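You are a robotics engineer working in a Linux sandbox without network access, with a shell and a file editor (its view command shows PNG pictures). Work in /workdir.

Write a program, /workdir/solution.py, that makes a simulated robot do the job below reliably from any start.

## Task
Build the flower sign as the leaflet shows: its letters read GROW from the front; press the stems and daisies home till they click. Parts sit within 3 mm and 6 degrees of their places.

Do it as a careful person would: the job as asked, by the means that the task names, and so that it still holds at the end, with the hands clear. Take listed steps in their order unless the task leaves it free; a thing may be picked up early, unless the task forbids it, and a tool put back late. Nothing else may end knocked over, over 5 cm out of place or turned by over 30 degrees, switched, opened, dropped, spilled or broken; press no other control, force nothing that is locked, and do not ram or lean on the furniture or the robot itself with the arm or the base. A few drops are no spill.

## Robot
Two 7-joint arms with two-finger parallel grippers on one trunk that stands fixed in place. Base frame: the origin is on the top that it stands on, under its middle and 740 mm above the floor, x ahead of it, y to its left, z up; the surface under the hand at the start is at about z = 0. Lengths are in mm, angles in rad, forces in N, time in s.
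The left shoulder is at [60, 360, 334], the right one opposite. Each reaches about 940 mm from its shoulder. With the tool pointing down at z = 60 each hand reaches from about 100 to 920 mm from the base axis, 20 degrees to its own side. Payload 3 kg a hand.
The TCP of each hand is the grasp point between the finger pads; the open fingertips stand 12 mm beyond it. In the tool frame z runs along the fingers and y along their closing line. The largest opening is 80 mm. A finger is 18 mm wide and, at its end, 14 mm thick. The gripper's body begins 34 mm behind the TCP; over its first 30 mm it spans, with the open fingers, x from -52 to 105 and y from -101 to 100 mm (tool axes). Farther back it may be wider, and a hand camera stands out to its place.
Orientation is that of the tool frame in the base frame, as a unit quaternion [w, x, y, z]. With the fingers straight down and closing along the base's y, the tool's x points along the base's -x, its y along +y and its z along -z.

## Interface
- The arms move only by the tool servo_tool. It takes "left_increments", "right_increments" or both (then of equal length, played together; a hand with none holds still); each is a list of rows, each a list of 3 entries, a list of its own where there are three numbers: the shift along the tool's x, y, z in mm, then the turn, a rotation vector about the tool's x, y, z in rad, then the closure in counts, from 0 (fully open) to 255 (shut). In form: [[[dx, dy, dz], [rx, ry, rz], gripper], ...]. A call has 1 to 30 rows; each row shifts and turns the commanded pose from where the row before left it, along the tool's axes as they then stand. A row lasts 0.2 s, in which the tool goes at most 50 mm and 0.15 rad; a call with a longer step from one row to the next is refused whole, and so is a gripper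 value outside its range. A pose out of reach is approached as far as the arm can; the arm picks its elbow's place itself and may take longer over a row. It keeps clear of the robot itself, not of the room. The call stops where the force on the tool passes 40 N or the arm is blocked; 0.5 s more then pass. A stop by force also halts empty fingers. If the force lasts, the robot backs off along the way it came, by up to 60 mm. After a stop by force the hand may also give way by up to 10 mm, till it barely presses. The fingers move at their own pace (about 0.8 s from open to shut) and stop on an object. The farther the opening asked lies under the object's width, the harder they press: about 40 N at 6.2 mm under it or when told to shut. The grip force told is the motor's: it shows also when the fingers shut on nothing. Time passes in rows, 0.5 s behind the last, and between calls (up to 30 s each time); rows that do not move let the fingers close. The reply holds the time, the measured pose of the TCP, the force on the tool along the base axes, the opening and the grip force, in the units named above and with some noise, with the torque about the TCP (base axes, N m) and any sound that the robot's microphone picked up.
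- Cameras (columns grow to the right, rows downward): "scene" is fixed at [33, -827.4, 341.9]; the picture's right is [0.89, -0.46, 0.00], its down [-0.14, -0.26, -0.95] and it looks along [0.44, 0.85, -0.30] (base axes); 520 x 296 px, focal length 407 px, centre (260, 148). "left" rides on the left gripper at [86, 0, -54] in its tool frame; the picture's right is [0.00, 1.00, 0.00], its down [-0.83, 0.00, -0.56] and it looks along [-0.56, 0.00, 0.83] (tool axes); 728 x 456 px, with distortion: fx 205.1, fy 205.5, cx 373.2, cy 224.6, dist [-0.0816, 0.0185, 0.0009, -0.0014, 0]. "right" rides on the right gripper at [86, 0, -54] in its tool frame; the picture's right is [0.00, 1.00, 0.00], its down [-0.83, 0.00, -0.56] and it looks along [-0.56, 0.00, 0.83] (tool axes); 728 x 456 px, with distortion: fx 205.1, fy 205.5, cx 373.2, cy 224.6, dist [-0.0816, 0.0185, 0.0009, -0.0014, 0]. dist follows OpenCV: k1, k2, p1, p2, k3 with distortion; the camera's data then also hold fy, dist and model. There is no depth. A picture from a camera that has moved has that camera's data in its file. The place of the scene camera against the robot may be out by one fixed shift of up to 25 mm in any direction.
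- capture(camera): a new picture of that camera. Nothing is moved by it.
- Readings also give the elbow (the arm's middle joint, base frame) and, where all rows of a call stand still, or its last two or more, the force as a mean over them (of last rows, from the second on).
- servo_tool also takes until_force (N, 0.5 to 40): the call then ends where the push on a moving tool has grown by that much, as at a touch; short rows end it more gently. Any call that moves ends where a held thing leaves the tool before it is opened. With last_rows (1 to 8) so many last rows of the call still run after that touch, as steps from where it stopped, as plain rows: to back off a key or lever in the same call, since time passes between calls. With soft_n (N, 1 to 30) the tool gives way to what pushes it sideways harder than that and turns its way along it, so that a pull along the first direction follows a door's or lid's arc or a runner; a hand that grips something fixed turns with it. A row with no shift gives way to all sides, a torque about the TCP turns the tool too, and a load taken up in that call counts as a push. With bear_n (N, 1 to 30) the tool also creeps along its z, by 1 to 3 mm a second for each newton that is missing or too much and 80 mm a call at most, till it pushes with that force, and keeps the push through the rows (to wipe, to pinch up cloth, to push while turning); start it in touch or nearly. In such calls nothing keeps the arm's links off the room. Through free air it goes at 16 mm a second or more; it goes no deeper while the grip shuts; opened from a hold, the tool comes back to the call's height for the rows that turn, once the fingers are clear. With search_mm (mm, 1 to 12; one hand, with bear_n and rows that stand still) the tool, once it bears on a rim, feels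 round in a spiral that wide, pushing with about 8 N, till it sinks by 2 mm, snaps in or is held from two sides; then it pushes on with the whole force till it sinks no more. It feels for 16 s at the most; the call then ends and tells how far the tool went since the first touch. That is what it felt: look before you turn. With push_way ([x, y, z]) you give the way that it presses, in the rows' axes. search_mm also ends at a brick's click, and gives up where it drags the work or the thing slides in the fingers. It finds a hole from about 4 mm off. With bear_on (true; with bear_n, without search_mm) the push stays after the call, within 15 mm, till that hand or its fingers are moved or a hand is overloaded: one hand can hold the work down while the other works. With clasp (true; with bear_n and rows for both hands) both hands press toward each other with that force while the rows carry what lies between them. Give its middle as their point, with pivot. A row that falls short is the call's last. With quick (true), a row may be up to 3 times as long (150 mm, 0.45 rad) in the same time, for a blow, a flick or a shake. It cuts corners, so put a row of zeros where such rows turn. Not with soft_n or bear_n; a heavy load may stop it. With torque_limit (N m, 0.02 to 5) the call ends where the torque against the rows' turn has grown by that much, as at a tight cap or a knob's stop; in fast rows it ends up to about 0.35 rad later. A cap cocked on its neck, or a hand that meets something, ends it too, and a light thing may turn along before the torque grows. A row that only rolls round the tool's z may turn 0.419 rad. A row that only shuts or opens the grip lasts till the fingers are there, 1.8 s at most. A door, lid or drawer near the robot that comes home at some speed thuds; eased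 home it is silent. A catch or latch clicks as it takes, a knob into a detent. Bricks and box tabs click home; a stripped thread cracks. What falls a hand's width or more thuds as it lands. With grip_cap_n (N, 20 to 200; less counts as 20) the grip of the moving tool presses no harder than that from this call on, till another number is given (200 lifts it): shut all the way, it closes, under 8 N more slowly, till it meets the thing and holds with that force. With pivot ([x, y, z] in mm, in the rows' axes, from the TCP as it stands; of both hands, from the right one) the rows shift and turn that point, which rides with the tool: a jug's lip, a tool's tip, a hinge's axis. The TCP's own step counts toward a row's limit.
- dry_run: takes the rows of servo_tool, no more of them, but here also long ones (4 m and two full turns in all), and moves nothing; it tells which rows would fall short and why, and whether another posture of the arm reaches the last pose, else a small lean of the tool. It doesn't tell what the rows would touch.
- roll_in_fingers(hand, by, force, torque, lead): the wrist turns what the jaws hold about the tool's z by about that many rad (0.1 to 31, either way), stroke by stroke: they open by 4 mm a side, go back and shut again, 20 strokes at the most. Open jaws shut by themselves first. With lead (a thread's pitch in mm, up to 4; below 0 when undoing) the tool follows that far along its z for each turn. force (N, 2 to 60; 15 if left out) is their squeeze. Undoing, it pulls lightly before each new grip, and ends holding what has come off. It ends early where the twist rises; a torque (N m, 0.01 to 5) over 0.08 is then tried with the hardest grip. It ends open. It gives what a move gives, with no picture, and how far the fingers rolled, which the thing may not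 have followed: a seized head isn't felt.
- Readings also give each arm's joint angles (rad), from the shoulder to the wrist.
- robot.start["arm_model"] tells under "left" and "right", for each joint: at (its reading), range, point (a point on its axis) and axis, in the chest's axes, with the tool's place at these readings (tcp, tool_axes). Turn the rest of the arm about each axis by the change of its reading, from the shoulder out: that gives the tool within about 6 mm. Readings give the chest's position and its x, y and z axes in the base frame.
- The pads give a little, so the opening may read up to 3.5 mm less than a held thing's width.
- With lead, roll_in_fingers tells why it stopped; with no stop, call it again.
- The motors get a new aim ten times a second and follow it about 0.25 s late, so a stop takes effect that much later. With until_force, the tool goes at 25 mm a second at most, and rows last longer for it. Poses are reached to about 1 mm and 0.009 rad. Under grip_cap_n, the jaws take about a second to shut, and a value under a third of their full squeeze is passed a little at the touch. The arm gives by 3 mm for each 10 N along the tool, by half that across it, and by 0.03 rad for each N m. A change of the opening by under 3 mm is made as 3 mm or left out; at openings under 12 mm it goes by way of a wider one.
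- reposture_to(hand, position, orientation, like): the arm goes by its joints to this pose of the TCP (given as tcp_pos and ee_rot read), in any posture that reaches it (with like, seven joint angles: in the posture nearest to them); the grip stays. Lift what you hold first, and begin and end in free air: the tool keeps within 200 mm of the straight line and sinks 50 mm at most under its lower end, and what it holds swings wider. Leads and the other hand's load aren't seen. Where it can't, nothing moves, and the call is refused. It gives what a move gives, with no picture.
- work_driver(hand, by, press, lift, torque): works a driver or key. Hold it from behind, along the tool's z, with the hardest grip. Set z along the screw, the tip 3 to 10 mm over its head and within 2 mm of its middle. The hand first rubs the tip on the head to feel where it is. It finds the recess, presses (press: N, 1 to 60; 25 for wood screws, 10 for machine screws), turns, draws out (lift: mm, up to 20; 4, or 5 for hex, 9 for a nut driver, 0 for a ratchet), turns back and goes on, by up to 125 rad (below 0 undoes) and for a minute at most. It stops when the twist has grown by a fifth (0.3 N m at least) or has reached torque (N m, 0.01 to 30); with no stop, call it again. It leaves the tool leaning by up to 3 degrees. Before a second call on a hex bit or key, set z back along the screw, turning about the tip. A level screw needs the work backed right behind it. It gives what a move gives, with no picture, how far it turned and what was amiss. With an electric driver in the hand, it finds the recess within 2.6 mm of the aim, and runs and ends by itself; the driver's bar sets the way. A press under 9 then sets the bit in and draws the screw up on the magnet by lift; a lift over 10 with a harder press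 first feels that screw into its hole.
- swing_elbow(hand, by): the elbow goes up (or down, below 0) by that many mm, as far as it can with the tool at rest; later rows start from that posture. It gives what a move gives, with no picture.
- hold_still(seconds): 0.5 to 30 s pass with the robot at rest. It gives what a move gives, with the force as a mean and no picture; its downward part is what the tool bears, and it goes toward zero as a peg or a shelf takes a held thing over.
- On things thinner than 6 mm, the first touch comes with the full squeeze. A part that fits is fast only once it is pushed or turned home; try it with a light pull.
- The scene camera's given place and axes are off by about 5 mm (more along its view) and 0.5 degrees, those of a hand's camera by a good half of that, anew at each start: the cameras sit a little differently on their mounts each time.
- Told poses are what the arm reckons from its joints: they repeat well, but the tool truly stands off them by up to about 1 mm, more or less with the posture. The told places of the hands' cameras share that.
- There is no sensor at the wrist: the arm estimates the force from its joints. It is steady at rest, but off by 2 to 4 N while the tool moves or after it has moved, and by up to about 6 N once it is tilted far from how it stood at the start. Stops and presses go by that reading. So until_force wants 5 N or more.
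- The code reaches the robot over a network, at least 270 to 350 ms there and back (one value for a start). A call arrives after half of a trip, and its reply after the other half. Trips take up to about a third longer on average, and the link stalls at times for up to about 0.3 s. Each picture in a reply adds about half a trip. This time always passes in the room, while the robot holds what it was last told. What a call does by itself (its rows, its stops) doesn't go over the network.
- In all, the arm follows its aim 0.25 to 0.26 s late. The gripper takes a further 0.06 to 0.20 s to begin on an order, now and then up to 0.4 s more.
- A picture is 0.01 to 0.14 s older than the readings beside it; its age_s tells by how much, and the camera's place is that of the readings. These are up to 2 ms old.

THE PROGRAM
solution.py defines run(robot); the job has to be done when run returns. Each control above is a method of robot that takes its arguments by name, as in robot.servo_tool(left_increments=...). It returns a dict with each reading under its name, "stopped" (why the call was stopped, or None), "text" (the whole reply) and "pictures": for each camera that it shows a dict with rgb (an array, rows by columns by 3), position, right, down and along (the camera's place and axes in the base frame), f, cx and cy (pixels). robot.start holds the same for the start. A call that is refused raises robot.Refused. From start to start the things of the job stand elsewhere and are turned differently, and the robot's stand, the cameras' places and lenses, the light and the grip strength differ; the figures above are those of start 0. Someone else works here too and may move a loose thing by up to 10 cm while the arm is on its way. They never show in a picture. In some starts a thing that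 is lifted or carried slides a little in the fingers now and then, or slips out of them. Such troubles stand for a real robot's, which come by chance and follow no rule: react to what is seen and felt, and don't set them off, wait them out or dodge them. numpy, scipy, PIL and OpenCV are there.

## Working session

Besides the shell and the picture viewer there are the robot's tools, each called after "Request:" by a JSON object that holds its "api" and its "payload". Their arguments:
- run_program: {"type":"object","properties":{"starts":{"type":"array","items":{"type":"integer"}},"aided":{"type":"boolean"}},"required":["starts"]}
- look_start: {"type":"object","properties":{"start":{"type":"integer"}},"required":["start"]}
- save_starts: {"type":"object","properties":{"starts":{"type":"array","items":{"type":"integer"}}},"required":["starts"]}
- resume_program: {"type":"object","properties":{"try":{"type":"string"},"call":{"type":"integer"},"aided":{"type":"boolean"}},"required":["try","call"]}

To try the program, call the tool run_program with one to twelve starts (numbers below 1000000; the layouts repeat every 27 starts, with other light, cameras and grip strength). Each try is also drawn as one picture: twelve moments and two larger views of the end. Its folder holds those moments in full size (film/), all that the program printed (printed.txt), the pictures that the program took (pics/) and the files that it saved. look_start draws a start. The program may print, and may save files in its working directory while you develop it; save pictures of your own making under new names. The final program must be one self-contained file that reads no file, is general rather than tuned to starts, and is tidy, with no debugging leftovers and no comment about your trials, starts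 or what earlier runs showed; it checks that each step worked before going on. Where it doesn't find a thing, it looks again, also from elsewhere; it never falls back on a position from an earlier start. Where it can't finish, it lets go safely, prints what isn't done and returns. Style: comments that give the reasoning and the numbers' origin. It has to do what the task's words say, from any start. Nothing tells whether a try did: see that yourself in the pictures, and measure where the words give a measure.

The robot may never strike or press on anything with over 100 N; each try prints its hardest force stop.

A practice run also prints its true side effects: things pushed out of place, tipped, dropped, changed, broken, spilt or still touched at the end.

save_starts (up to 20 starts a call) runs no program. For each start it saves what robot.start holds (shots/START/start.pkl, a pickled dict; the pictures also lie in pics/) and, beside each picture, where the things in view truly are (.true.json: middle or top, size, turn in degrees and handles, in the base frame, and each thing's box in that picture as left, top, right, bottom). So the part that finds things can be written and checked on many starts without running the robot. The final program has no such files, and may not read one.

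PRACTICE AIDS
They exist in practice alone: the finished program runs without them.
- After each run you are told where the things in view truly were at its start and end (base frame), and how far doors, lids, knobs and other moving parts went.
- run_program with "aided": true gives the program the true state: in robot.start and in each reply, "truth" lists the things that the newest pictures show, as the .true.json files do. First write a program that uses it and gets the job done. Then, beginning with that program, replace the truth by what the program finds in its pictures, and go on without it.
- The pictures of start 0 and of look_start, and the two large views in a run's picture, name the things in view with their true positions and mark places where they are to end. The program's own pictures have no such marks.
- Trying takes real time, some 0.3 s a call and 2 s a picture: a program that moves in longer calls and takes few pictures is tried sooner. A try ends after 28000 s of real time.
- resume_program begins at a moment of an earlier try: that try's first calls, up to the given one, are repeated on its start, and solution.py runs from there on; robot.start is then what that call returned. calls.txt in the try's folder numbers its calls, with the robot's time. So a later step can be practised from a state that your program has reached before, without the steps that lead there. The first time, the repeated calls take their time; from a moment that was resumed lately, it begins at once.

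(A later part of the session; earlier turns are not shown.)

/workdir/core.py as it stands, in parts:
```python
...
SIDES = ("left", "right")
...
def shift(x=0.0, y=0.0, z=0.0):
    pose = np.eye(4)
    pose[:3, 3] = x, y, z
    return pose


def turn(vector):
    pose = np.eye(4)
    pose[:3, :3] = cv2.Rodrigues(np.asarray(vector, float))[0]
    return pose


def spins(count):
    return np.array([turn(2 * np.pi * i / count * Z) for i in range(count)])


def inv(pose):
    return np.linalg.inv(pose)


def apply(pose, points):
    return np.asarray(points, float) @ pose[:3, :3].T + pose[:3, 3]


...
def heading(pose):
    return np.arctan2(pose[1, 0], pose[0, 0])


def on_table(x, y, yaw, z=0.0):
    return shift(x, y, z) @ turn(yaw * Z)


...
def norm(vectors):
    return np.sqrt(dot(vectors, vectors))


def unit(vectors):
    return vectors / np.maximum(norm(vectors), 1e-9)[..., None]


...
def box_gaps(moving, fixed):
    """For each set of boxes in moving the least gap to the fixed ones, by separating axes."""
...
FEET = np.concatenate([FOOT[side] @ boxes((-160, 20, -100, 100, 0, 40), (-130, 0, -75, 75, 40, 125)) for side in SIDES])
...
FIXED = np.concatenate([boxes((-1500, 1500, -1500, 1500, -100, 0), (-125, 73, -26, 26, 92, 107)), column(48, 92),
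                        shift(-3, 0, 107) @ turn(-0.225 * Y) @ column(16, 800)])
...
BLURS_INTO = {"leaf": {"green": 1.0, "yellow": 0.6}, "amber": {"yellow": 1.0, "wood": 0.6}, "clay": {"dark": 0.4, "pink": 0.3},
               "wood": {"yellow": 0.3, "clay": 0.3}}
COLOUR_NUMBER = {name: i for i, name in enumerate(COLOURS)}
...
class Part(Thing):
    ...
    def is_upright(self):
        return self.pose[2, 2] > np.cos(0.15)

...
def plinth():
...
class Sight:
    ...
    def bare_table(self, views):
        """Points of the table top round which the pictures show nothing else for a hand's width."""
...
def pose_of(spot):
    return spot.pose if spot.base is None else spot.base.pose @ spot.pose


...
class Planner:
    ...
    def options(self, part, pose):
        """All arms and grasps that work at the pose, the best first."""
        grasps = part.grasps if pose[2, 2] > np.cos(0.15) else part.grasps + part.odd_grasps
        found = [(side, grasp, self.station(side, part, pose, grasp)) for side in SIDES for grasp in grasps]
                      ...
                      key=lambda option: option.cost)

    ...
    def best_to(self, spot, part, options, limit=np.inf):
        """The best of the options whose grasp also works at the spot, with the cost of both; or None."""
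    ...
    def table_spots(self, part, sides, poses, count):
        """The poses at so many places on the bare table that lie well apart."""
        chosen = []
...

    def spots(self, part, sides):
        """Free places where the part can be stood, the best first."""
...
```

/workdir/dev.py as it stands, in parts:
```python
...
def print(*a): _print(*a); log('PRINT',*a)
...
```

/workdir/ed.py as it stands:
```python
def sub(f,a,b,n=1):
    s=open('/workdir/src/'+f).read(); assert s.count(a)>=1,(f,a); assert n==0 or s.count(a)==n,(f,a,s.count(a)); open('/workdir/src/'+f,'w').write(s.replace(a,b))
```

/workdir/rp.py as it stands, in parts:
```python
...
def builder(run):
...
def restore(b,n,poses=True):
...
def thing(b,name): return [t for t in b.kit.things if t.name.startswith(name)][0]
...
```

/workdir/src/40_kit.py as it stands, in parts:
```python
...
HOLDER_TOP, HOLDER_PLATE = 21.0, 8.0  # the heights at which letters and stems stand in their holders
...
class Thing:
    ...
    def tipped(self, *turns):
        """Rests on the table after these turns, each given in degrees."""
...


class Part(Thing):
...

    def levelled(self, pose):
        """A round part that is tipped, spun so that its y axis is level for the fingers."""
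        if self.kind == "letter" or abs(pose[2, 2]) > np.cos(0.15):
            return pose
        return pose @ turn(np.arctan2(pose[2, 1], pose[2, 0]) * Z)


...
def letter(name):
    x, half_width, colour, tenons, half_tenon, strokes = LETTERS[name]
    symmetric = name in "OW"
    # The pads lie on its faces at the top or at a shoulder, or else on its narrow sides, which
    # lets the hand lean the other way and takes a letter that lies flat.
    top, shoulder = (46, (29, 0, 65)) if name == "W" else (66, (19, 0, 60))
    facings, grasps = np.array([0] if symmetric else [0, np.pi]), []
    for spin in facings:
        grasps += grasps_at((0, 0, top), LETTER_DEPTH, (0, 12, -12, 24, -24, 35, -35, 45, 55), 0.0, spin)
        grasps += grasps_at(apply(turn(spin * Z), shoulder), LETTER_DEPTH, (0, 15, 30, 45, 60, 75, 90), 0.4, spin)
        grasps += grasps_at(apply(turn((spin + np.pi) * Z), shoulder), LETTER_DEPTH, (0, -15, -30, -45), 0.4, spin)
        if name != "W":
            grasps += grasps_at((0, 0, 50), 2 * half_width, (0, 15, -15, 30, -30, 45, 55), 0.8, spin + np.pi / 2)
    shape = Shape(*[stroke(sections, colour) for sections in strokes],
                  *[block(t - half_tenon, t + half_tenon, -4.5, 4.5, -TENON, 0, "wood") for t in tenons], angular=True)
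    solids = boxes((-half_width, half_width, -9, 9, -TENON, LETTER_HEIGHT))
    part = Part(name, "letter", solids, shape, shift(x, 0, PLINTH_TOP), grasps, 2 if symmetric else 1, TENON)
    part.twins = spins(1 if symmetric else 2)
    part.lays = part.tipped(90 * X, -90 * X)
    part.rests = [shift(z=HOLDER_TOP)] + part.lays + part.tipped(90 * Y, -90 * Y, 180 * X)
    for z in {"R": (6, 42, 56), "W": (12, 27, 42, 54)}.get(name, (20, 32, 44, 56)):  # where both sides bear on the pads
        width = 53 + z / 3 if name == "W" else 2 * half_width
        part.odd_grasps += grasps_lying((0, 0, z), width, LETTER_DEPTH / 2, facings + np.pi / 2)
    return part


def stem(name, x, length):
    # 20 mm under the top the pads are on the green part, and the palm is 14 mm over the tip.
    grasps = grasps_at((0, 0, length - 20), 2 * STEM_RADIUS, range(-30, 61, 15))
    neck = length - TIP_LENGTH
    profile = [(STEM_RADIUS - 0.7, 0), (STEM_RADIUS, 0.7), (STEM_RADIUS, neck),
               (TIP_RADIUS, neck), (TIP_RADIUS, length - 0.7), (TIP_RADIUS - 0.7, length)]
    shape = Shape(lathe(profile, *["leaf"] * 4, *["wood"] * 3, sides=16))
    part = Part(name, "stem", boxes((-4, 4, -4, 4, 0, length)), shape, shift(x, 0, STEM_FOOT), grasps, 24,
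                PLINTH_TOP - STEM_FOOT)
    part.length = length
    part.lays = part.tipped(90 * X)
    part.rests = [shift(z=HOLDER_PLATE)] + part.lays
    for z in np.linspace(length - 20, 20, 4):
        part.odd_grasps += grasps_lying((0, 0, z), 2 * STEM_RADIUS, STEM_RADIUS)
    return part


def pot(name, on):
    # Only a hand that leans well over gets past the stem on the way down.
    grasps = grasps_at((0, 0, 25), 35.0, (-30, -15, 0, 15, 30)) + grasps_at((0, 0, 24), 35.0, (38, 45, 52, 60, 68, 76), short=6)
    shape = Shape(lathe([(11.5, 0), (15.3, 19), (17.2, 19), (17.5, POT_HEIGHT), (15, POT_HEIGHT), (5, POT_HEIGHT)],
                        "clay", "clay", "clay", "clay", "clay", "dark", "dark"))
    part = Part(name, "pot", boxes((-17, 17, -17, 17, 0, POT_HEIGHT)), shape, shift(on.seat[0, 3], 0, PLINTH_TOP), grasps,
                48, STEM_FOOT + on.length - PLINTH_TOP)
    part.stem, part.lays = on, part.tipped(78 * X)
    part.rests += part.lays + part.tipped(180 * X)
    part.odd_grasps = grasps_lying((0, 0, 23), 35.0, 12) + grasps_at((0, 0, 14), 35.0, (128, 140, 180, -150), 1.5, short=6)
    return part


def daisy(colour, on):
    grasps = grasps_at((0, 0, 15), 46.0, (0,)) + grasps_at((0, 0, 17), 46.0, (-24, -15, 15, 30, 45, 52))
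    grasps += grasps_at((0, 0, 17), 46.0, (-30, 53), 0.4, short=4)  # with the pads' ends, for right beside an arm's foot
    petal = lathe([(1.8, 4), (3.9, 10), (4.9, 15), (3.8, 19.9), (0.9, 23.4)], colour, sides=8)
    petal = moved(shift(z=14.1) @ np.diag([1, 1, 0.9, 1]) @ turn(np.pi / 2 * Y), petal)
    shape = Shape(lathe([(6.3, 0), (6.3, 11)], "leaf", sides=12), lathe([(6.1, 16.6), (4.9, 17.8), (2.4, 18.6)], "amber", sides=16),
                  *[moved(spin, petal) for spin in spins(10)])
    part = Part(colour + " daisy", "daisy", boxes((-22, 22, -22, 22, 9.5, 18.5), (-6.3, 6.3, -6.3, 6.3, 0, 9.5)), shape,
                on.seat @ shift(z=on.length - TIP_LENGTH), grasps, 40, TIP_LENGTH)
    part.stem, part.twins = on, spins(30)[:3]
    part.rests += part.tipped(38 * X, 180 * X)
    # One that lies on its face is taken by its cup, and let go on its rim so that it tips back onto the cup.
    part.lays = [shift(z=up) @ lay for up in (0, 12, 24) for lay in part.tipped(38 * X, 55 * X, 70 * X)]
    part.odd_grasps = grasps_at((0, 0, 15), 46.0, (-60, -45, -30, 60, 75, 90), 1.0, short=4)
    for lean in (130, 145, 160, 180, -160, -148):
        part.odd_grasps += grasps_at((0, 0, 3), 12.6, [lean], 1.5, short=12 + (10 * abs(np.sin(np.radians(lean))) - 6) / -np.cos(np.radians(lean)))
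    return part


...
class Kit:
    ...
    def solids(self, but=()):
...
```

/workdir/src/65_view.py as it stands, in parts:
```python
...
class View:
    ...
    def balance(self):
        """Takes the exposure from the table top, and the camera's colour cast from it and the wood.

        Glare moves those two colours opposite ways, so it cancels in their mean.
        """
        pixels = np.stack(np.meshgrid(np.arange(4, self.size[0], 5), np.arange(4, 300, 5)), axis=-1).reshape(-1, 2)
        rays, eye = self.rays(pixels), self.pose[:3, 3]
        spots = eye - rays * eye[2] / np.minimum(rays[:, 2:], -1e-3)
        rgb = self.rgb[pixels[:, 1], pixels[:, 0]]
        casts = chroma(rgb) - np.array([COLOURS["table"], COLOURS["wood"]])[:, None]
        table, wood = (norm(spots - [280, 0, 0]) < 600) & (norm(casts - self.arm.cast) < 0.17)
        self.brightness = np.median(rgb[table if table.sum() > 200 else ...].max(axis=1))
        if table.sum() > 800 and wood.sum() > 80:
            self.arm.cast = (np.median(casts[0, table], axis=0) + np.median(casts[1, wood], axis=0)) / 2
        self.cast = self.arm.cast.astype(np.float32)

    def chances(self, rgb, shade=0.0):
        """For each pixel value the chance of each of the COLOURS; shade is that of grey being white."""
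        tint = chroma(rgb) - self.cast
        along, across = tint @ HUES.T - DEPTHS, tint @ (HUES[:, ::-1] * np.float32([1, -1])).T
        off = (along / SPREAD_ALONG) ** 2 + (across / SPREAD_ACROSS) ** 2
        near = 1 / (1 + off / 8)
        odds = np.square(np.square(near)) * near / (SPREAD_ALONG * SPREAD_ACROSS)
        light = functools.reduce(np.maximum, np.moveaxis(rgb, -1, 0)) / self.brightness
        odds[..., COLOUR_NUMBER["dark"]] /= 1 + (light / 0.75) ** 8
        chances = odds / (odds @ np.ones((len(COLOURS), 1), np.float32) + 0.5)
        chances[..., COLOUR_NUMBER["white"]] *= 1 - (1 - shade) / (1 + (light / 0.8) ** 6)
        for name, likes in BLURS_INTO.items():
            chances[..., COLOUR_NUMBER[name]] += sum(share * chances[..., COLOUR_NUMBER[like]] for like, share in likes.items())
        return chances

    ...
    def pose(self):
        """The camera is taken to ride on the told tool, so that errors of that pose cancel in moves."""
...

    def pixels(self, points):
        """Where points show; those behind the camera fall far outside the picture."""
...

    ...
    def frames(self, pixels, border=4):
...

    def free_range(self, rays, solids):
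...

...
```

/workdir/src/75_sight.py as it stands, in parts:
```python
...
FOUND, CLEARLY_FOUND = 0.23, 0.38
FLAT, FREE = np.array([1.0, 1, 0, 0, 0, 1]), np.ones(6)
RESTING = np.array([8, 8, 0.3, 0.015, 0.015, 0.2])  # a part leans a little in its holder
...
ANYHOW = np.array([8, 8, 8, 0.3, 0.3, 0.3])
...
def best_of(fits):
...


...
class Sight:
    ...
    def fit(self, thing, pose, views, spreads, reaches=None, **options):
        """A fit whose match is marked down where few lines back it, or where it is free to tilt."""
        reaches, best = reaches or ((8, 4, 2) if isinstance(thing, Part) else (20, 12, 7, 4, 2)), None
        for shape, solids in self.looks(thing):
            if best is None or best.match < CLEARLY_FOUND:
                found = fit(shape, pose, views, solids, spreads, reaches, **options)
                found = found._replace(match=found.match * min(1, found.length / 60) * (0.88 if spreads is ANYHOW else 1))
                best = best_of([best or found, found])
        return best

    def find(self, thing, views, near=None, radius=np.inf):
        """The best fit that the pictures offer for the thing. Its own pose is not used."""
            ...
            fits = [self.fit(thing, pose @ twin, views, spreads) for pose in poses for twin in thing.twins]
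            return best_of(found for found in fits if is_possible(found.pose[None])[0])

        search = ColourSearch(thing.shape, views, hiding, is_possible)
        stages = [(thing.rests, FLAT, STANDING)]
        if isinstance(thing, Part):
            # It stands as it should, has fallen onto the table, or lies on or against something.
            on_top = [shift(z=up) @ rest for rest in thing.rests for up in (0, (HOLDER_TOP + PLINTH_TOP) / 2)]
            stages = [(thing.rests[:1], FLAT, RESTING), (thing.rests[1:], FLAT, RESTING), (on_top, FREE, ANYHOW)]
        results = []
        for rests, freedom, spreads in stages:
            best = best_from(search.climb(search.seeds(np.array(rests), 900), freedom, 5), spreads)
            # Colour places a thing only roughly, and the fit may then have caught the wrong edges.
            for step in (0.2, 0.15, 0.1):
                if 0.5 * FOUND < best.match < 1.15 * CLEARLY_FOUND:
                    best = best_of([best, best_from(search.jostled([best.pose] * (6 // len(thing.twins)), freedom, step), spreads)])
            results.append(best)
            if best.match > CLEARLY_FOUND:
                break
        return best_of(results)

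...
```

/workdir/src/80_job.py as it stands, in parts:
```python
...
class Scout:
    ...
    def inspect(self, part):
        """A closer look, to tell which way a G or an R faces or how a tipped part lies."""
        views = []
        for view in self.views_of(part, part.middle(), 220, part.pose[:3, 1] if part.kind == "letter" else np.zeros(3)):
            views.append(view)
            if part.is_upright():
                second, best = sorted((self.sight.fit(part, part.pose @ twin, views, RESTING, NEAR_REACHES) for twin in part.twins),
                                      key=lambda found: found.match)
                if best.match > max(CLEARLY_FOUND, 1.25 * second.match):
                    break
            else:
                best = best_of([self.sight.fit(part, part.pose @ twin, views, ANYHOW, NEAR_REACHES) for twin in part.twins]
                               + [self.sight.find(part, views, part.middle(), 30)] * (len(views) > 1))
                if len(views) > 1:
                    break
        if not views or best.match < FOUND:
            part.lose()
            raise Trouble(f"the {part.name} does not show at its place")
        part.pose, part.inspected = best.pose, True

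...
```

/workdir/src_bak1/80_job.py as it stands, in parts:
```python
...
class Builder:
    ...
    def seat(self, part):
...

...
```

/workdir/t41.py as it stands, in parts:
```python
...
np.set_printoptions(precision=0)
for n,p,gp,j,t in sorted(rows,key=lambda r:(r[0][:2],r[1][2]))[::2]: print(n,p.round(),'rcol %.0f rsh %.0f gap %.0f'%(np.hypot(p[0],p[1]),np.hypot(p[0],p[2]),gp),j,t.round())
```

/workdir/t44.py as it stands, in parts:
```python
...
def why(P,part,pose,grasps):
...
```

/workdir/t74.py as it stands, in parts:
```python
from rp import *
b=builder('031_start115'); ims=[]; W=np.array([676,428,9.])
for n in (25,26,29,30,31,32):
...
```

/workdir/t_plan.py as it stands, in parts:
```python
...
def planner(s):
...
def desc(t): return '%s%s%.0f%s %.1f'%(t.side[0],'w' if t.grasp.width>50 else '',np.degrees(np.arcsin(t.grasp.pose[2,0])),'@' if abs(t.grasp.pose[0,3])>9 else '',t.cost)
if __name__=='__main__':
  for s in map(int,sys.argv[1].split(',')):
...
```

```bash
cd /workdir; rm -rf src_bak5; cp -r src src_bak5; cat > e20.py <<'E'
from ed import sub
# resting poses
sub('40_kit.py','''    def levelled(self, pose):''','''    def settled(self, pose):
        """A tipped part that is within 4 degrees and 3 mm of a rest on the table is in that rest."""
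        middle = apply(pose, self.shape.middle)
        for rest in self.rests[1:]:
            up, height = self.levelled(pose)[:3, :3] @ rest[2, :3], apply(rest, self.shape.middle)[2]
            if up[2] > np.cos(0.07) and abs(middle[2] - height) < 3:
                return shift(*middle[:2], height) @ turn(np.cross(up, Z)) @ shift(*-middle) @ pose
        return pose

    def levelled(self, pose):''')
sub('40_kit.py','''    part.rests = [shift(z=HOLDER_TOP)] + part.lays + part.tipped(90 * Y, -90 * Y, 180 * X)''',
'''    side = 80.3 if name == "W" else 90  # its sides slant
    part.rests = [shift(z=HOLDER_TOP)] + part.lays + part.tipped(side * Y, -side * Y, 180 * X)''')
sub('40_kit.py','''    part.lays = part.tipped(90 * X)
''','''    part.lays = part.tipped(-90 * Y)
''')
sub('40_kit.py','part.tipped(78 * X)','part.tipped(-78 * Y)')
sub('40_kit.py','part.tipped(38 * X, 180 * X)','part.tipped(-38 * Y, 180 * X)')
sub('40_kit.py','part.tipped(38 * X, 55 * X, 70 * X)','part.tipped(-38 * Y, -55 * Y, -70 * Y)')
sub('75_sight.py','''                best = best_of([best or found, found])
        return best
''','''                best = best_of([best or found, found])
        return best._replace(pose=thing.settled(best.pose)) if isinstance(thing, Part) else best
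''')
# the W against the table
sub('65_view.py','''        table, wood = (norm(spots - [280, 0, 0]) < 600) & (norm(casts - self.arm.cast) < 0.17)''',
'''        table, wood = np.all(np.abs(spots - [300, 0, 0]) < [330, 750, 1], axis=1) & (norm(casts - self.arm.cast) < 0.17)''')
sub('65_view.py','''        for name, likes in BLURS_INTO.items():''','''        # The W has nearly the table's hue, but where the light falls on it, it is about half as bright again.
        chances[..., COLOUR_NUMBER["blue"]] += chances[..., COLOUR_NUMBER["table"]] * np.clip(4 * (light - 1.2), 0, 1)
        for name, likes in BLURS_INTO.items():''')
E
python3 e20.py; cat > t76.py <<'E'
from rp import *
b=builder('031_start115'); W=thing(b,'W'); T=np.array([676,428,9.])
restore(b,30); true=W.pose
sets=[(25,26),(25,),(29,),(30,),(29,30)]+[tuple(range(i,i+2)) for i in range(31,70,2)]
for s in sets:
    V=[restore(b,n) for n in s]
    if not any(v.frames(v.pixels(T[None]))[0] and v.free_range(unit(T-v.pose[:3,3])[None],b.sight.solids(W))[0]>norm(T-v.pose[:3,3])-20 for v in V): continue
    t=time.time(); f=b.sight.find(W,V,T+[-60,30,0],250)
    print(s,[int(norm(T-v.pose[:3,3])) for v in V],'m %.2f'%f.match,f.pose is not None and (apply(f.pose,W.shape.middle)-T).round(),f.pose is not None and f.pose[2,:3].round(2),'true m %.2f'%b.sight.fit(W,true,V,RESTING).match,'%.1fs'%(time.time()-t),flush=True)
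E
timeout 500 python3 t76.py
```

```text
(25, 26) [403, 391] m 0.39 [ 2. -1.  0.] [-0.  1. -0.] true m 0.43 1.4s
(25,) [403] m 0.41 [ 5. 20. 21.] [-0.99 -0.    0.17] true m 0.48 0.8s
(29,) [216] m 0.24 [ 6. 18. 21.] [-0.99 -0.    0.17] true m 0.54 1.1s
(30,) [215] m 0.43 [ 4. -1.  0.] [-0.  1. -0.] true m 0.52 0.8s
(29, 30) [216, 215] m 0.51 [2. 0. 0.] [0. 1. 0.] true m 0.52 1.1s
(33, 34) [328, 325] m 0.49 [2. 0. 0.] [ 0.  1. -0.] true m 0.50 1.1s
(35, 36) [327, 326] m 0.48 [2. 0. 0.] [ 0.  1. -0.] true m 0.49 1.1s
(37, 38) [754, 571] m 0.25 [-23.   8.  21.] [0.71 0.49 0.51] true m 0.45 2.1s
(43, 44) [636, 491] m 0.45 [ 4. -0.  0.] [ 0.  1. -0.] true m 0.45 1.0s
(49, 50) [327, 327] m 0.53 [2. 0. 0.] [-0. -1. -0.] true m 0.52 1.1s
(53, 54) [465, 361] m 0.26 [1. 4. 0.] [0. 1. 0.] true m 0.55 1.2s
(55, 56) [343, 216] m 0.29 [22. 25. 21.] [0.99 0.   0.17] true m 0.53 1.4s
(57, 58) [216, 529] m 0.50 [ 2. -0.  0.] [ 0.  1. -0.] true m 0.53 1.1s
(59, 60) [310, 326] m 0.35 [12. 24. 21.] [-0.99  0.    0.17] true m 0.54 1.4s
(61, 62) [325, 326] m 0.20 [ 6. -4. 21.] [ 0.99 -0.    0.17] true m 0.49 2.1s
(63, 64) [325, 754] m 0.28 [20.  0.  0.] [ 0. -1. -0.] true m 0.47 2.2s
(65, 66) [570, 658] m 0.39 [-21.  -0.  44.] [ 0. -0.  1.] true m 0.42 0.7s
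(69, 70) [782, 635] m 0.26 [-28.   8.  44.] [ 0. -0.  1.] true m 0.46 1.4s
```

```bash
cd /workdir; cat > e21.py <<'E'
from ed import sub
sub('75_sight.py','''            stages = [(thing.rests[:1], FLAT, RESTING), (thing.rests[1:], FLAT, RESTING), (on_top, FREE, ANYHOW)]''',
'''            stages = [([rest], FLAT, RESTING) for rest in thing.rests] + [(on_top, FREE, ANYHOW)]''')
sub('75_sight.py','''            if best.match > CLEARLY_FOUND:
                break
        return best_of(results)''','''            if results[0].match > CLEARLY_FOUND and thing.last_pose is None:  # untouched, and standing as it should
                break
        return best_of(results)''')
E
python3 e21.py; sed -i 's/t=time.time(); f=/W.last_pose=true; t=time.time(); f=/' t76.py; timeout 500 python3 t76.py
```

```text
(25, 26) [403, 391] m 0.40 [ 2. -1.  0.] [ 0. -1. -0.] true m 0.43 4.0s
(25,) [403] m 0.42 [ 1. -1.  0.] [-0.  1. -0.] true m 0.48 2.7s
(29,) [216] m 0.54 [2. 0. 0.] [-0. -1.  0.] true m 0.54 2.4s
(30,) [215] m 0.50 [ 2. -0.  0.] [ 0.  1. -0.] true m 0.52 2.5s
(29, 30) [216, 215] m 0.52 [2. 0. 0.] [-0. -1.  0.] true m 0.52 3.4s
(33, 34) [328, 325] m 0.23 [ 3. 24. 21.] [0.99 0.   0.17] true m 0.50 4.7s
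(35, 36) [327, 326] m 0.50 [2. 0. 0.] [-0. -1. -0.] true m 0.49 4.5s
(37, 38) [754, 571] m 0.30 [ 6. 20. 21.] [-0.99  0.    0.17] true m 0.45 4.9s
(43, 44) [636, 491] m 0.45 [ 4. -0.  0.] [-0. -1. -0.] true m 0.45 3.2s
(49, 50) [327, 327] m 0.53 [2. 0. 0.] [ 0.  1. -0.] true m 0.52 3.8s
(53, 54) [465, 361] m 0.29 [-4. 18. 16.] [0.23 0.8  0.55] true m 0.55 2.6s
(55, 56) [343, 216] m 0.54 [2. 0. 0.] [-0. -1.  0.] true m 0.53 2.5s
(57, 58) [216, 529] m 0.51 [ 2. -0.  0.] [ 0.  1. -0.] true m 0.53 3.3s
(59, 60) [310, 326] m 0.54 [2. 0. 0.] [0. 1. 0.] true m 0.54 2.4s
(61, 62) [325, 326] m 0.50 [3. 0. 0.] [-0. -1. -0.] true m 0.49 4.1s
(63, 64) [325, 754] m 0.46 [ 3. -1.  0.] [-0. -1. -0.] true m 0.47 4.5s
(65, 66) [570, 658] m 0.40 [ 8. -1.  0.] [-0. -1.  0.] true m 0.42 3.4s
(69, 70) [782, 635] m 0.41 [ 4. -0. -1.] [ 0.04  1.   -0.09] true m 0.46 3.1s
```

```bash
cd /workdir; sed -i 's/self.sight.find(part, views, part.middle(), 30)/self.sight.find(part, views, part.middle(), 45)/' src/80_job.py; cat > t77.py <<'E'
"""planner on fallen parts: t77.py kind seed count"""
from t_plan import *
kind,seed,count=sys.argv[1],int(sys.argv[2]),int(sys.argv[3]); only=sys.argv[4:] and list(map(int,sys.argv[4].split(',')))
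def case(i):
    rng=np.random.default_rng([seed,i]); s=int(rng.integers(27)); P=planner(s); kit=P.kit
    step=[st for st in kit.steps if st[0].kind==kind][0]; part=step[rng.integers(len(step))]
    for st in kit.steps[:kit.steps.index(step)]:
        for p in st: p.fitted=True
    for p in step: p.fitted=p is not part and rng.random()<0.5
    if kind=='letter' and part.name in 'RO' and 0: pass
    a,b=part.middle(),pose_of(P.seat(part))[:3,3]
    solids=np.concatenate([FEET,FIXED[1:],*P.sight.solids(part)])
    for _ in range(500):
        f=0 if rng.random()<0.4 else rng.random(); at=a+f*(b-a)+rng.normal(size=3)*(40 if f==0 else 90)
        k=rng.choice(len(part.rests)-1,p={'letter':[.4,.4,.09,.09,.02],'stem':[1],'pot':[.7,.3],'daisy':[.5,.5]}[kind])+1
        rest=part.rests[k]; pose=on_table(at[0],at[1],rng.uniform(0,7))@shift(*-apply(rest,part.shape.middle)*[1,1,0])@rest
        if kind!='letter': pose=pose@turn(rng.uniform(0,7)*Z)
        if -40<at[0]<660 and box_gaps((pose@part.solids)[None],solids)[0]>0: break
    part.pose=pose; gap=box_gaps((pose@part.solids)[None],solids)[0]
    return s,P,part,k,gap
if __name__=='__main__':
  good=0
  for i in only or range(count):
    s,P,part,k,gap=case(i); t0=time.time(); out=[]; at=part.middle()[:2].round()
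    for n in range(5):
        take=P.take(part)
        if take is None: out.append('**NONE**'); break
        part.pose=pose_of(take.spot)
        if kind=='daisy' and not take.spot.is_seat and not part.is_upright():
            lv=part.levelled(part.pose); part.pose=on_table(*lv[:2,3],heading(lv@inv(part.tipped(-np.degrees(np.arccos(lv[2,2]))*Y)[0])))@part.rests[1]
        out.append(desc(take)+('' if take.spot.is_seat else ' >'+(take.spot.base.name[0] if take.spot.base else 't' if part.is_upright() else 'lay')))
        if take.spot.is_seat: good+=1; break
    else: out.append('**LOOP**')
    print(i,'L%d'%s,part.name[:14],'rest',k,at,'gap %.0f'%gap,' | '.join(out),'%.0fs'%(time.time()-t0),flush=True)
  print('good',good)
E
(timeout 280 python3 t77.py letter 0 24 > o1.txt; timeout 200 python3 t77.py pot 0 20 >> o1.txt) & (timeout 240 python3 t77.py stem 0 20 > o2.txt;  timeout 240 python3 t77.py daisy 0 20 >> o2.txt); wait; cat o1.txt o2.txt
```

```text
0 L22 O rest 1 [ 54. 140.] gap 36 rw-70 10.3 >lay | rw90 9.3 >lay | rw90 9.3 >lay | rw90 9.3 >lay | rw90 9.3 >lay | **LOOP** 11s
1 L14 W rest 2 [469. 397.] gap 5 lw-45 4.6 2s
2 L26 G rest 1 [332. 402.] gap 5 lw-90 10.8 >lay | lw-90 10.1 >lay | lw-90 10.1 >lay | lw-90 10.1 >lay | lw-90 10.1 >lay | **LOOP** 12s
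3 L13 W rest 2 [224. 142.] gap 9 rw-55 6.3 >l | l12 0.9 3s
4 L12 W rest 2 [270. 722.] gap 20 lw70 5.4 >l | l35 1.4 4s
5 L18 R rest 1 [158. 516.] gap 24 lw-45 8.1 >t | r15@ 5.1 3s
6 L12 R rest 1 [170. 469.] gap 33 **NONE** 0s
7 L21 G rest 4 [ 540. -249.] gap 23 **NONE** 0s
8 L8 W rest 4 [287.  -0.] gap 28 l75@ 3.6 >l | l0 0.5 2s
9 L6 O rest 2 [301. 682.] gap 16 lw70 5.3 >l | l24 1.5 4s
10 L7 R rest 3 [119. 457.] gap 30 **NONE** 0s
11 L3 O rest 2 [144. 392.] gap 16 **NONE** 0s
12 L24 R rest 2 [523. -34.] gap 27 rw70 5.8 >l | r0 0.2 3s
13 L18 O rest 4 [344. 519.] gap 15 l75@ 6.1 >t | r0 0.5 3s
14 L16 O rest 2 [305. 367.] gap 6 **NONE** 0s
15 L19 O rest 4 [183.  54.] gap 18 **NONE** 0s
16 L4 W rest 1 [412. 754.] gap 22 lw-45 4.9 1s
17 L0 R rest 2 [303.  61.] gap 7 lw90 12.5 >l | r0 0.6 4s
18 L8 W rest 4 [112. 167.] gap 16 **NONE** 0s
19 L10 G rest 1 [368. 197.] gap 14 rw-45 4.9 3s
20 L23 W rest 1 [283. 191.] gap 26 rw70 4.4 3s
21 L22 R rest 1 [194. -47.] gap 6 lw70 8.1 >t | l0 1.1 4s
22 L26 R rest 1 [289. 445.] gap 28 lw70 7.7 >t | r0 0.3 3s
23 L14 O rest 1 [219. 238.] gap 5 rw-90 10.5 >lay | rw70 7.3 >t | r0 0.2 7s
good 15
0 L22 pot for the sh rest 1 [ 159. -603.] gap 40 r76 2.1 1s
1 L14 pot for the sh rest 2 [ 187. -432.] gap 40 **NONE** 0s
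2 L26 pot for the lo rest 1 [  0. -97.] gap 24 **NONE** 0s
3 L13 pot for the sh rest 1 [ 129. -244.] gap 29 l45 6.3 4s
4 L12 pot for the sh rest 2 [171. 186.] gap 35 **NONE** 4s
5 L18 pot for the lo rest 1 [ 196. -104.] gap 40 l68 1.5 1s
6 L12 pot for the lo rest 2 [ 190. -232.] gap 29 **NONE** 2s
7 L21 pot for the lo rest 1 [512. 283.] gap 40 l76 1.4 0s
8 L8 pot for the sh rest 1 [  94. -586.] gap 40 r60 3.9 >t | r45 1.6 2s
9 L6 pot for the sh rest 1 [185. -65.] gap 12 l68 1.6 1s
10 L7 pot for the lo rest 1 [  64. -176.] gap 40 l-90 9.5 >lay | l-70 8.3 >lay | l-70 8.3 >lay | l-70 8.3 >lay | l-70 8.3 >lay | **LOOP** 17s
11 L3 pot for the sh rest 1 [ 178. -149.] gap 40 l68 1.7 1s
12 L24 pot for the lo rest 2 [127. 365.] gap 23 **NONE** 0s
13 L18 pot for the sh rest 1 [208.  45.] gap 2 **NONE** 0s
14 L16 pot for the sh rest 2 [ 449. -360.] gap 40 **NONE** 5s
15 L19 pot for the sh rest 1 [ 311. -119.] gap 2 **NONE** 0s
16 L4 pot for the sh rest 2 [146. 480.] gap 18 **NONE** 0s
17 L0 pot for the lo rest 1 [ 431. -226.] gap 11 l68 2.4 0s
18 L8 pot for the sh rest 1 [ 129. -538.] gap 40 r52 3.6 1s
19 L10 pot for the lo rest 1 [331. -38.] gap 40 l68 1.5 1s
good 10
0 L22 short stem rest 1 [ 426. -436.] gap 13 r90@ 5.5 1s
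1 L14 short stem rest 1 [ 126. -145.] gap 40 l70@ 5.9 >f | r0 0.4 3s
2 L26 long stem rest 1 [ 345. -300.] gap 20 l70@ 4.6 2s
3 L13 short stem rest 1 [ 417. -229.] gap 18 r70@ 4.2 1s
4 L12 short stem rest 1 [133. -57.] gap 0 l70@ 4.4 1s
5 L18 long stem rest 1 [404. 310.] gap 1 **NONE** 0s
6 L12 long stem rest 1 [409. 251.] gap 15 **NONE** 0s
7 L21 long stem rest 1 [218. 305.] gap 0 **NONE** 0s
8 L8 short stem rest 1 [ 210. -301.] gap 40 l70@ 12.0 >lay | l-55@ 4.8 3s
9 L6 short stem rest 1 [148. 438.] gap 20 **NONE** 0s
10 L7 long stem rest 1 [  74. -181.] gap 2 l-90@ 10.2 >lay | r70@ 4.2 2s
11 L3 short stem rest 1 [376. -58.] gap 1 **NONE** 0s
12 L24 long stem rest 1 [ 32. 186.] gap 18 **NONE** 0s
13 L18 short stem rest 1 [510. -37.] gap 25 r70@ 4.4 2s
14 L16 short stem rest 1 [ 161. -118.] gap 30 l70@ 4.5 1s
15 L19 short stem rest 1 [ 463. -260.] gap 10 r70@ 4.3 1s
16 L4 short stem rest 1 [141. 475.] gap 12 **NONE** 0s
17 L0 long stem rest 1 [126. 133.] gap 18 **NONE** 0s
18 L8 short stem rest 1 [ 471. -576.] gap 40 r70@ 4.6 1s
19 L10 long stem rest 1 [368. 201.] gap 40 l70@ 10.2 >lay | r90@ 9.2 >lay | r90@ 9.2 >lay | r90@ 9.2 >lay | r90@ 9.2 >lay | **LOOP** 7s
good 11
0 L22 purple daisy rest 2 [ 409. -512.] gap 36 **NONE** 5s
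1 L14 purple daisy rest 2 [140.   7.] gap 40 **NONE** 7s
2 L26 white daisy rest 1 [194.  29.] gap 7 r45 1.6 0s
3 L13 purple daisy rest 1 [ 446. -162.] gap 34 r45 1.5 0s
4 L12 purple daisy rest 2 [173.  77.] gap 18 **NONE** 8s
5 L18 white daisy rest 2 [344. 153.] gap 0 **NONE** 5s
6 L12 white daisy rest 1 [188. 160.] gap 12 **NONE** 0s
7 L21 white daisy rest 1 [492. 436.] gap 40 l30 1.1 0s
8 L8 purple daisy rest 2 [ 171. -769.] gap 40 **NONE** 5s
9 L6 purple daisy rest 1 [ 171. -137.] gap 20 l45 1.5 1s
10 L7 white daisy rest 2 [ -31. -196.] gap 33 **NONE** 7s
11 L3 purple daisy rest 2 [461. -61.] gap 40 **NONE** 7s
12 L24 white daisy rest 2 [519. -75.] gap 40 **NONE** 5s
13 L18 purple daisy rest 1 [486.  55.] gap 36 l30 1.2 1s
14 L16 purple daisy rest 1 [ 107. -217.] gap 27 l-60 5.2 6s
15 L19 purple daisy rest 2 [ 505. -162.] gap 40 **NONE** 6s
16 L4 purple daisy rest 2 [127. 470.] gap 19 **NONE** 0s
17 L0 white daisy rest 1 [ 231. -362.] gap 10 r30 2.0 0s
18 L8 purple daisy rest 1 [ 185. -670.] gap 18 r30 1.4 0s
19 L10 white daisy rest 1 [ 329. -145.] gap 40 r-24 1.6 0s
good 9
```

```bash
cd /workdir; cat > t78.py <<'E'
import sys; sys.argv=[0,sys.argv[1],'0','1',sys.argv[2],sys.argv[3]][:5]+[]; 
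from t77 import *
from t44 import why
def lean(g): return round(np.degrees(np.arctan2(g.pose[2,0],-g.pose[2,2])))
def d2(t): return '%s%d@%d %.1f'%(t.side[0],lean(t.grasp),t.grasp.pose[2,3],t.cost)
s,P,part,k,gap=case(only[0])
if kind in('letter','stem'):
    part.pose=pose_of(P.take(part).spot)
print(part.pose.round(2))
takes=P.options(part,part.pose); print('takes',[d2(t) for t in takes])
if kind in('letter','stem'):
    leaves=P.options(part,pose_of(P.seat(part)))
    for spot in P.spots(part,(takes[0].side,leaves[0].side))[::2]:
        a=P.best_to(spot,part,leaves[:10]); d=P.best_to(spot,part,takes)
        print(spot.base and spot.base.name,pose_of(spot)[:3,3],'second',a and d2(a),'all',d and d2(d))
else:
    for lay in part.lays:
        spot=P.table_spots(part,SIDES,spins(4)@lay,1)[0]; print(spot.pose.round(2))
        why(P,part,spot.pose,list({id(t.grasp):t.grasp for t in takes}.values()))
        break
E
timeout 100 python3 t78.py letter 0 0; timeout 100 python3 t78.py stem 19 0; timeout 100 python3 t78.py pot 14 0; timeout 100 python3 t78.py daisy 11 0
```

```text
[[  1.   0.   0. 320.]
 [  0.   0.  -1.  20.]
 [  0.   1.   0.   9.]
 [  0.   0.   0.   1.]]
takes ['r90@20 2.1', 'l90@20 2.2', 'l-90@32 2.5', 'l-90@44 2.5', 'l-90@20 2.5', 'l-90@56 2.5', 'l-70@22 2.6', 'l-70@34 2.6', 'r-70@34 2.6', 'r-70@22 2.6', 'r-90@56 2.6', 'r-90@20 2.6', 'r-90@44 2.6', 'r-90@32 2.6', 'l130@12 3.1', 'r-110@53 3.1', 'l-110@53 3.1', 'r130@12 3.2', 'l-70@46 3.3', 'r-70@46 3.3']
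letter holder [211.9   50.34  21.  ] second l12@66 0.7 all None
letter holder [214.36  97.27  21.  ] second l12@66 1.0 all None
letter holder [216.82 144.21  21.  ] second r24@66 1.4 all None
None [320.  20.  11.] second l0@66 0.4 all None
None [320.  20.  11.] second l0@66 0.4 all None
None [320.  20.  11.] second l0@66 0.4 all None
None [160. -60.  11.] second l0@66 0.4 all None
None [160. -60.  11.] second l0@66 0.4 all None
None [160. -60.  11.] second l0@66 0.8 all None
None [  40. -100.   11.] second None all None
None [  40. -100.   11.] second l0@66 0.6 all None
None [  40. -100.   11.] second l0@66 0.9 all None
[[  0.   0.  -1. 360.]
 [  0.   1.   0.  20.]
 [  1.   0.   0.   4.]
 [  0.   0.   0.   1.]]
takes ['r90@20 2.1', 'l90@20 2.1', 'l-90@51 2.5', 'r-90@82 2.5', 'r-90@51 2.6', 'l-90@82 2.6', 'l110@46 2.6', 'r110@46 2.6', 'l110@15 2.6', 'r-70@24 2.6', 'r110@15 2.6', 'l-70@24 2.6', 'l-110@77 3.0', 'r-110@77 3.0', 'r-70@55 3.2', 'l130@70 3.2', 'r130@70 3.2', 'l-70@55 3.3']
flower holder [ 371.04 -334.85    8.  ] second r0@113 0.8 all None
[[  -0.64   -0.77    0.    449.3 ]
 [  -0.77    0.64   -0.   -360.4 ]
 [  -0.     -0.     -1.     28.  ]
 [   0.      0.      0.      1.  ]]
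takes ['r180@8 1.8', 'r-150@8 2.4', 'l-150@8 3.0']
[[  0.21   0.    -0.98 360.  ]
 [  0.     1.     0.   -20.  ]
 [  0.98   0.     0.21  12.87]
 [  0.     0.     0.     1.  ]]
l lean -30 guard ok 21 best hand gap -67.1, with way up -67.1 n 0 postures 0 slack -99.0 None
r lean -30 guard ok 21 best hand gap -67.1, with way up -67.1 n 0 postures 0 slack -99.0 None
[[  0.98   0.21   0.   460.76]
 [  0.21  -0.98  -0.   -61.23]
 [  0.     0.    -1.    18.6 ]
 [  0.     0.     0.     1.  ]]
takes ['r180@-3 1.6', 'l180@-3 1.7', 'r-160@-5 1.9', 'r160@-5 2.0', 'l-160@-5 2.0', 'l160@-5 2.0', 'r-148@-6 2.1', 'l-148@-6 2.2']
[[  0.79   0.    -0.62 360.  ]
 [  0.     1.     0.   -20.  ]
 [  0.62   0.     0.79   3.93]
 [  0.     0.     0.     1.  ]]
```

```bash
cd /workdir; cat > t79.py <<'E'
from rp import *
import t44
b=builder('031_start122'); P=b.planner
B=b.sight.bare_table([restore(b,i,False) for i in range(6)]); print(B.min(axis=0),B.max(axis=0),len(B))
for x in range(680,-1,-40): print('%3d'%x,''.join('#' if (norm(B-[x,y,0])<1).any() else '.' for y in range(880,-900,-40)))
n=int(sys.argv[1]); v=restore(b,n); print([p.name for p in b.kit.parts if p.fitted])
for p in b.kit.pots: print(p.name,p.pose is not None and p.pose[:3,3],pose_of(P.seat(p))[:3,3])
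print(b.kit.plinth.pose[:3,3],np.degrees(heading(b.kit.plinth.pose)))
p=b.kit.pots[1]
t44.why(P,p,pose_of(P.seat(p)),p.grasps[5:])
E
grep -n "PRINT" runs/031_start122/log.txt | head -2; awk '/PRINT/{exit} /view/{l=$0} END{print l}' runs/031_start122/log.txt; timeout 100 python3 t79.py $(awk '/PRINT/{exit} /view/{l=$2} END{print substr(l,5)+0}' runs/031_start122/log.txt)
```

```text
367:PRINT Setback: no way was found to bring the pot for the long stem and the pot for the short stem into place
383:PRINT Setback: no way was found to bring the pot for the long stem and the pot for the short stem into place
  #252 view050 right
[   0. -840.    0.] [640. 600.   0.] 215
680 .............................................
640 ............####...............#####.........
600 ............###...............#####..........
560 ............####...............####..........
520 ..........######................####..#......
480 .......#########...................####......
440 .......####.........................###......
400 .......###............#####........####......
360 .......###............#####........####......
320 .......###............#####........####......
280 .......####.............####.......####......
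240 .......#########........####.......####......
200 .......#########........#####..########......
160 .......#####...........######....######......
120 .......####...........######.......######....
 80 .......###..............####.......#########.
 40 .......###...............###.......#####.....
  0 .......###...............###.......######....
['G', 'R', 'O', 'W', 'long stem', 'short stem']
pot for the long stem [ 260.35 -290.34    0.01] [389.02 139.27  28.  ]
pot for the short stem [ 275.94 -435.64   -0.02] [ 39.04 135.18  28.  ]
[214.03 137.23  -0.  ] -179.33151999592823
l lean 38 guard ok 40 best hand gap 1.8, with way up 1.8 n 1 postures 32 slack 12.3 None
l lean 45 guard ok 38 best hand gap 6.2, with way up 6.2 n 1 postures 32 slack 11.8 None
l lean 52 guard ok 35 best hand gap 9.3, with way up 9.3 n 1 postures 23 slack 11.2 None
l lean 60 guard ok 32 best hand gap 12.7, with way up 12.7 n 2 postures 42 slack 17.0 None
l lean 68 guard ok 31 best hand gap 12.9, with way up 12.9 n 2 postures 70 slack 17.0 None
l lean 76 guard ok 31 best hand gap 12.3, with way up 12.3 n 2 postures 80 slack 17.0 5.4
r lean 38 guard ok 40 best hand gap 1.8, with way up 1.8 n 1 postures 29 slack 12.3 None
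r lean 45 guard ok 38 best hand gap 6.2, with way up 6.2 n 1 postures 30 slack 11.8 None
r lean 52 guard ok 35 best hand gap 9.3, with way up 9.3 n 1 postures 27 slack 11.2 None
r lean 60 guard ok 32 best hand gap 12.7, with way up 12.7 n 2 postures 52 slack 17.0 None
r lean 68 guard ok 31 best hand gap 12.9, with way up 12.9 n 2 postures 44 slack 17.0 None
r lean 76 guard ok 31 best hand gap 12.3, with way up 12.3 n 2 postures 39 slack 17.0 5.1
```

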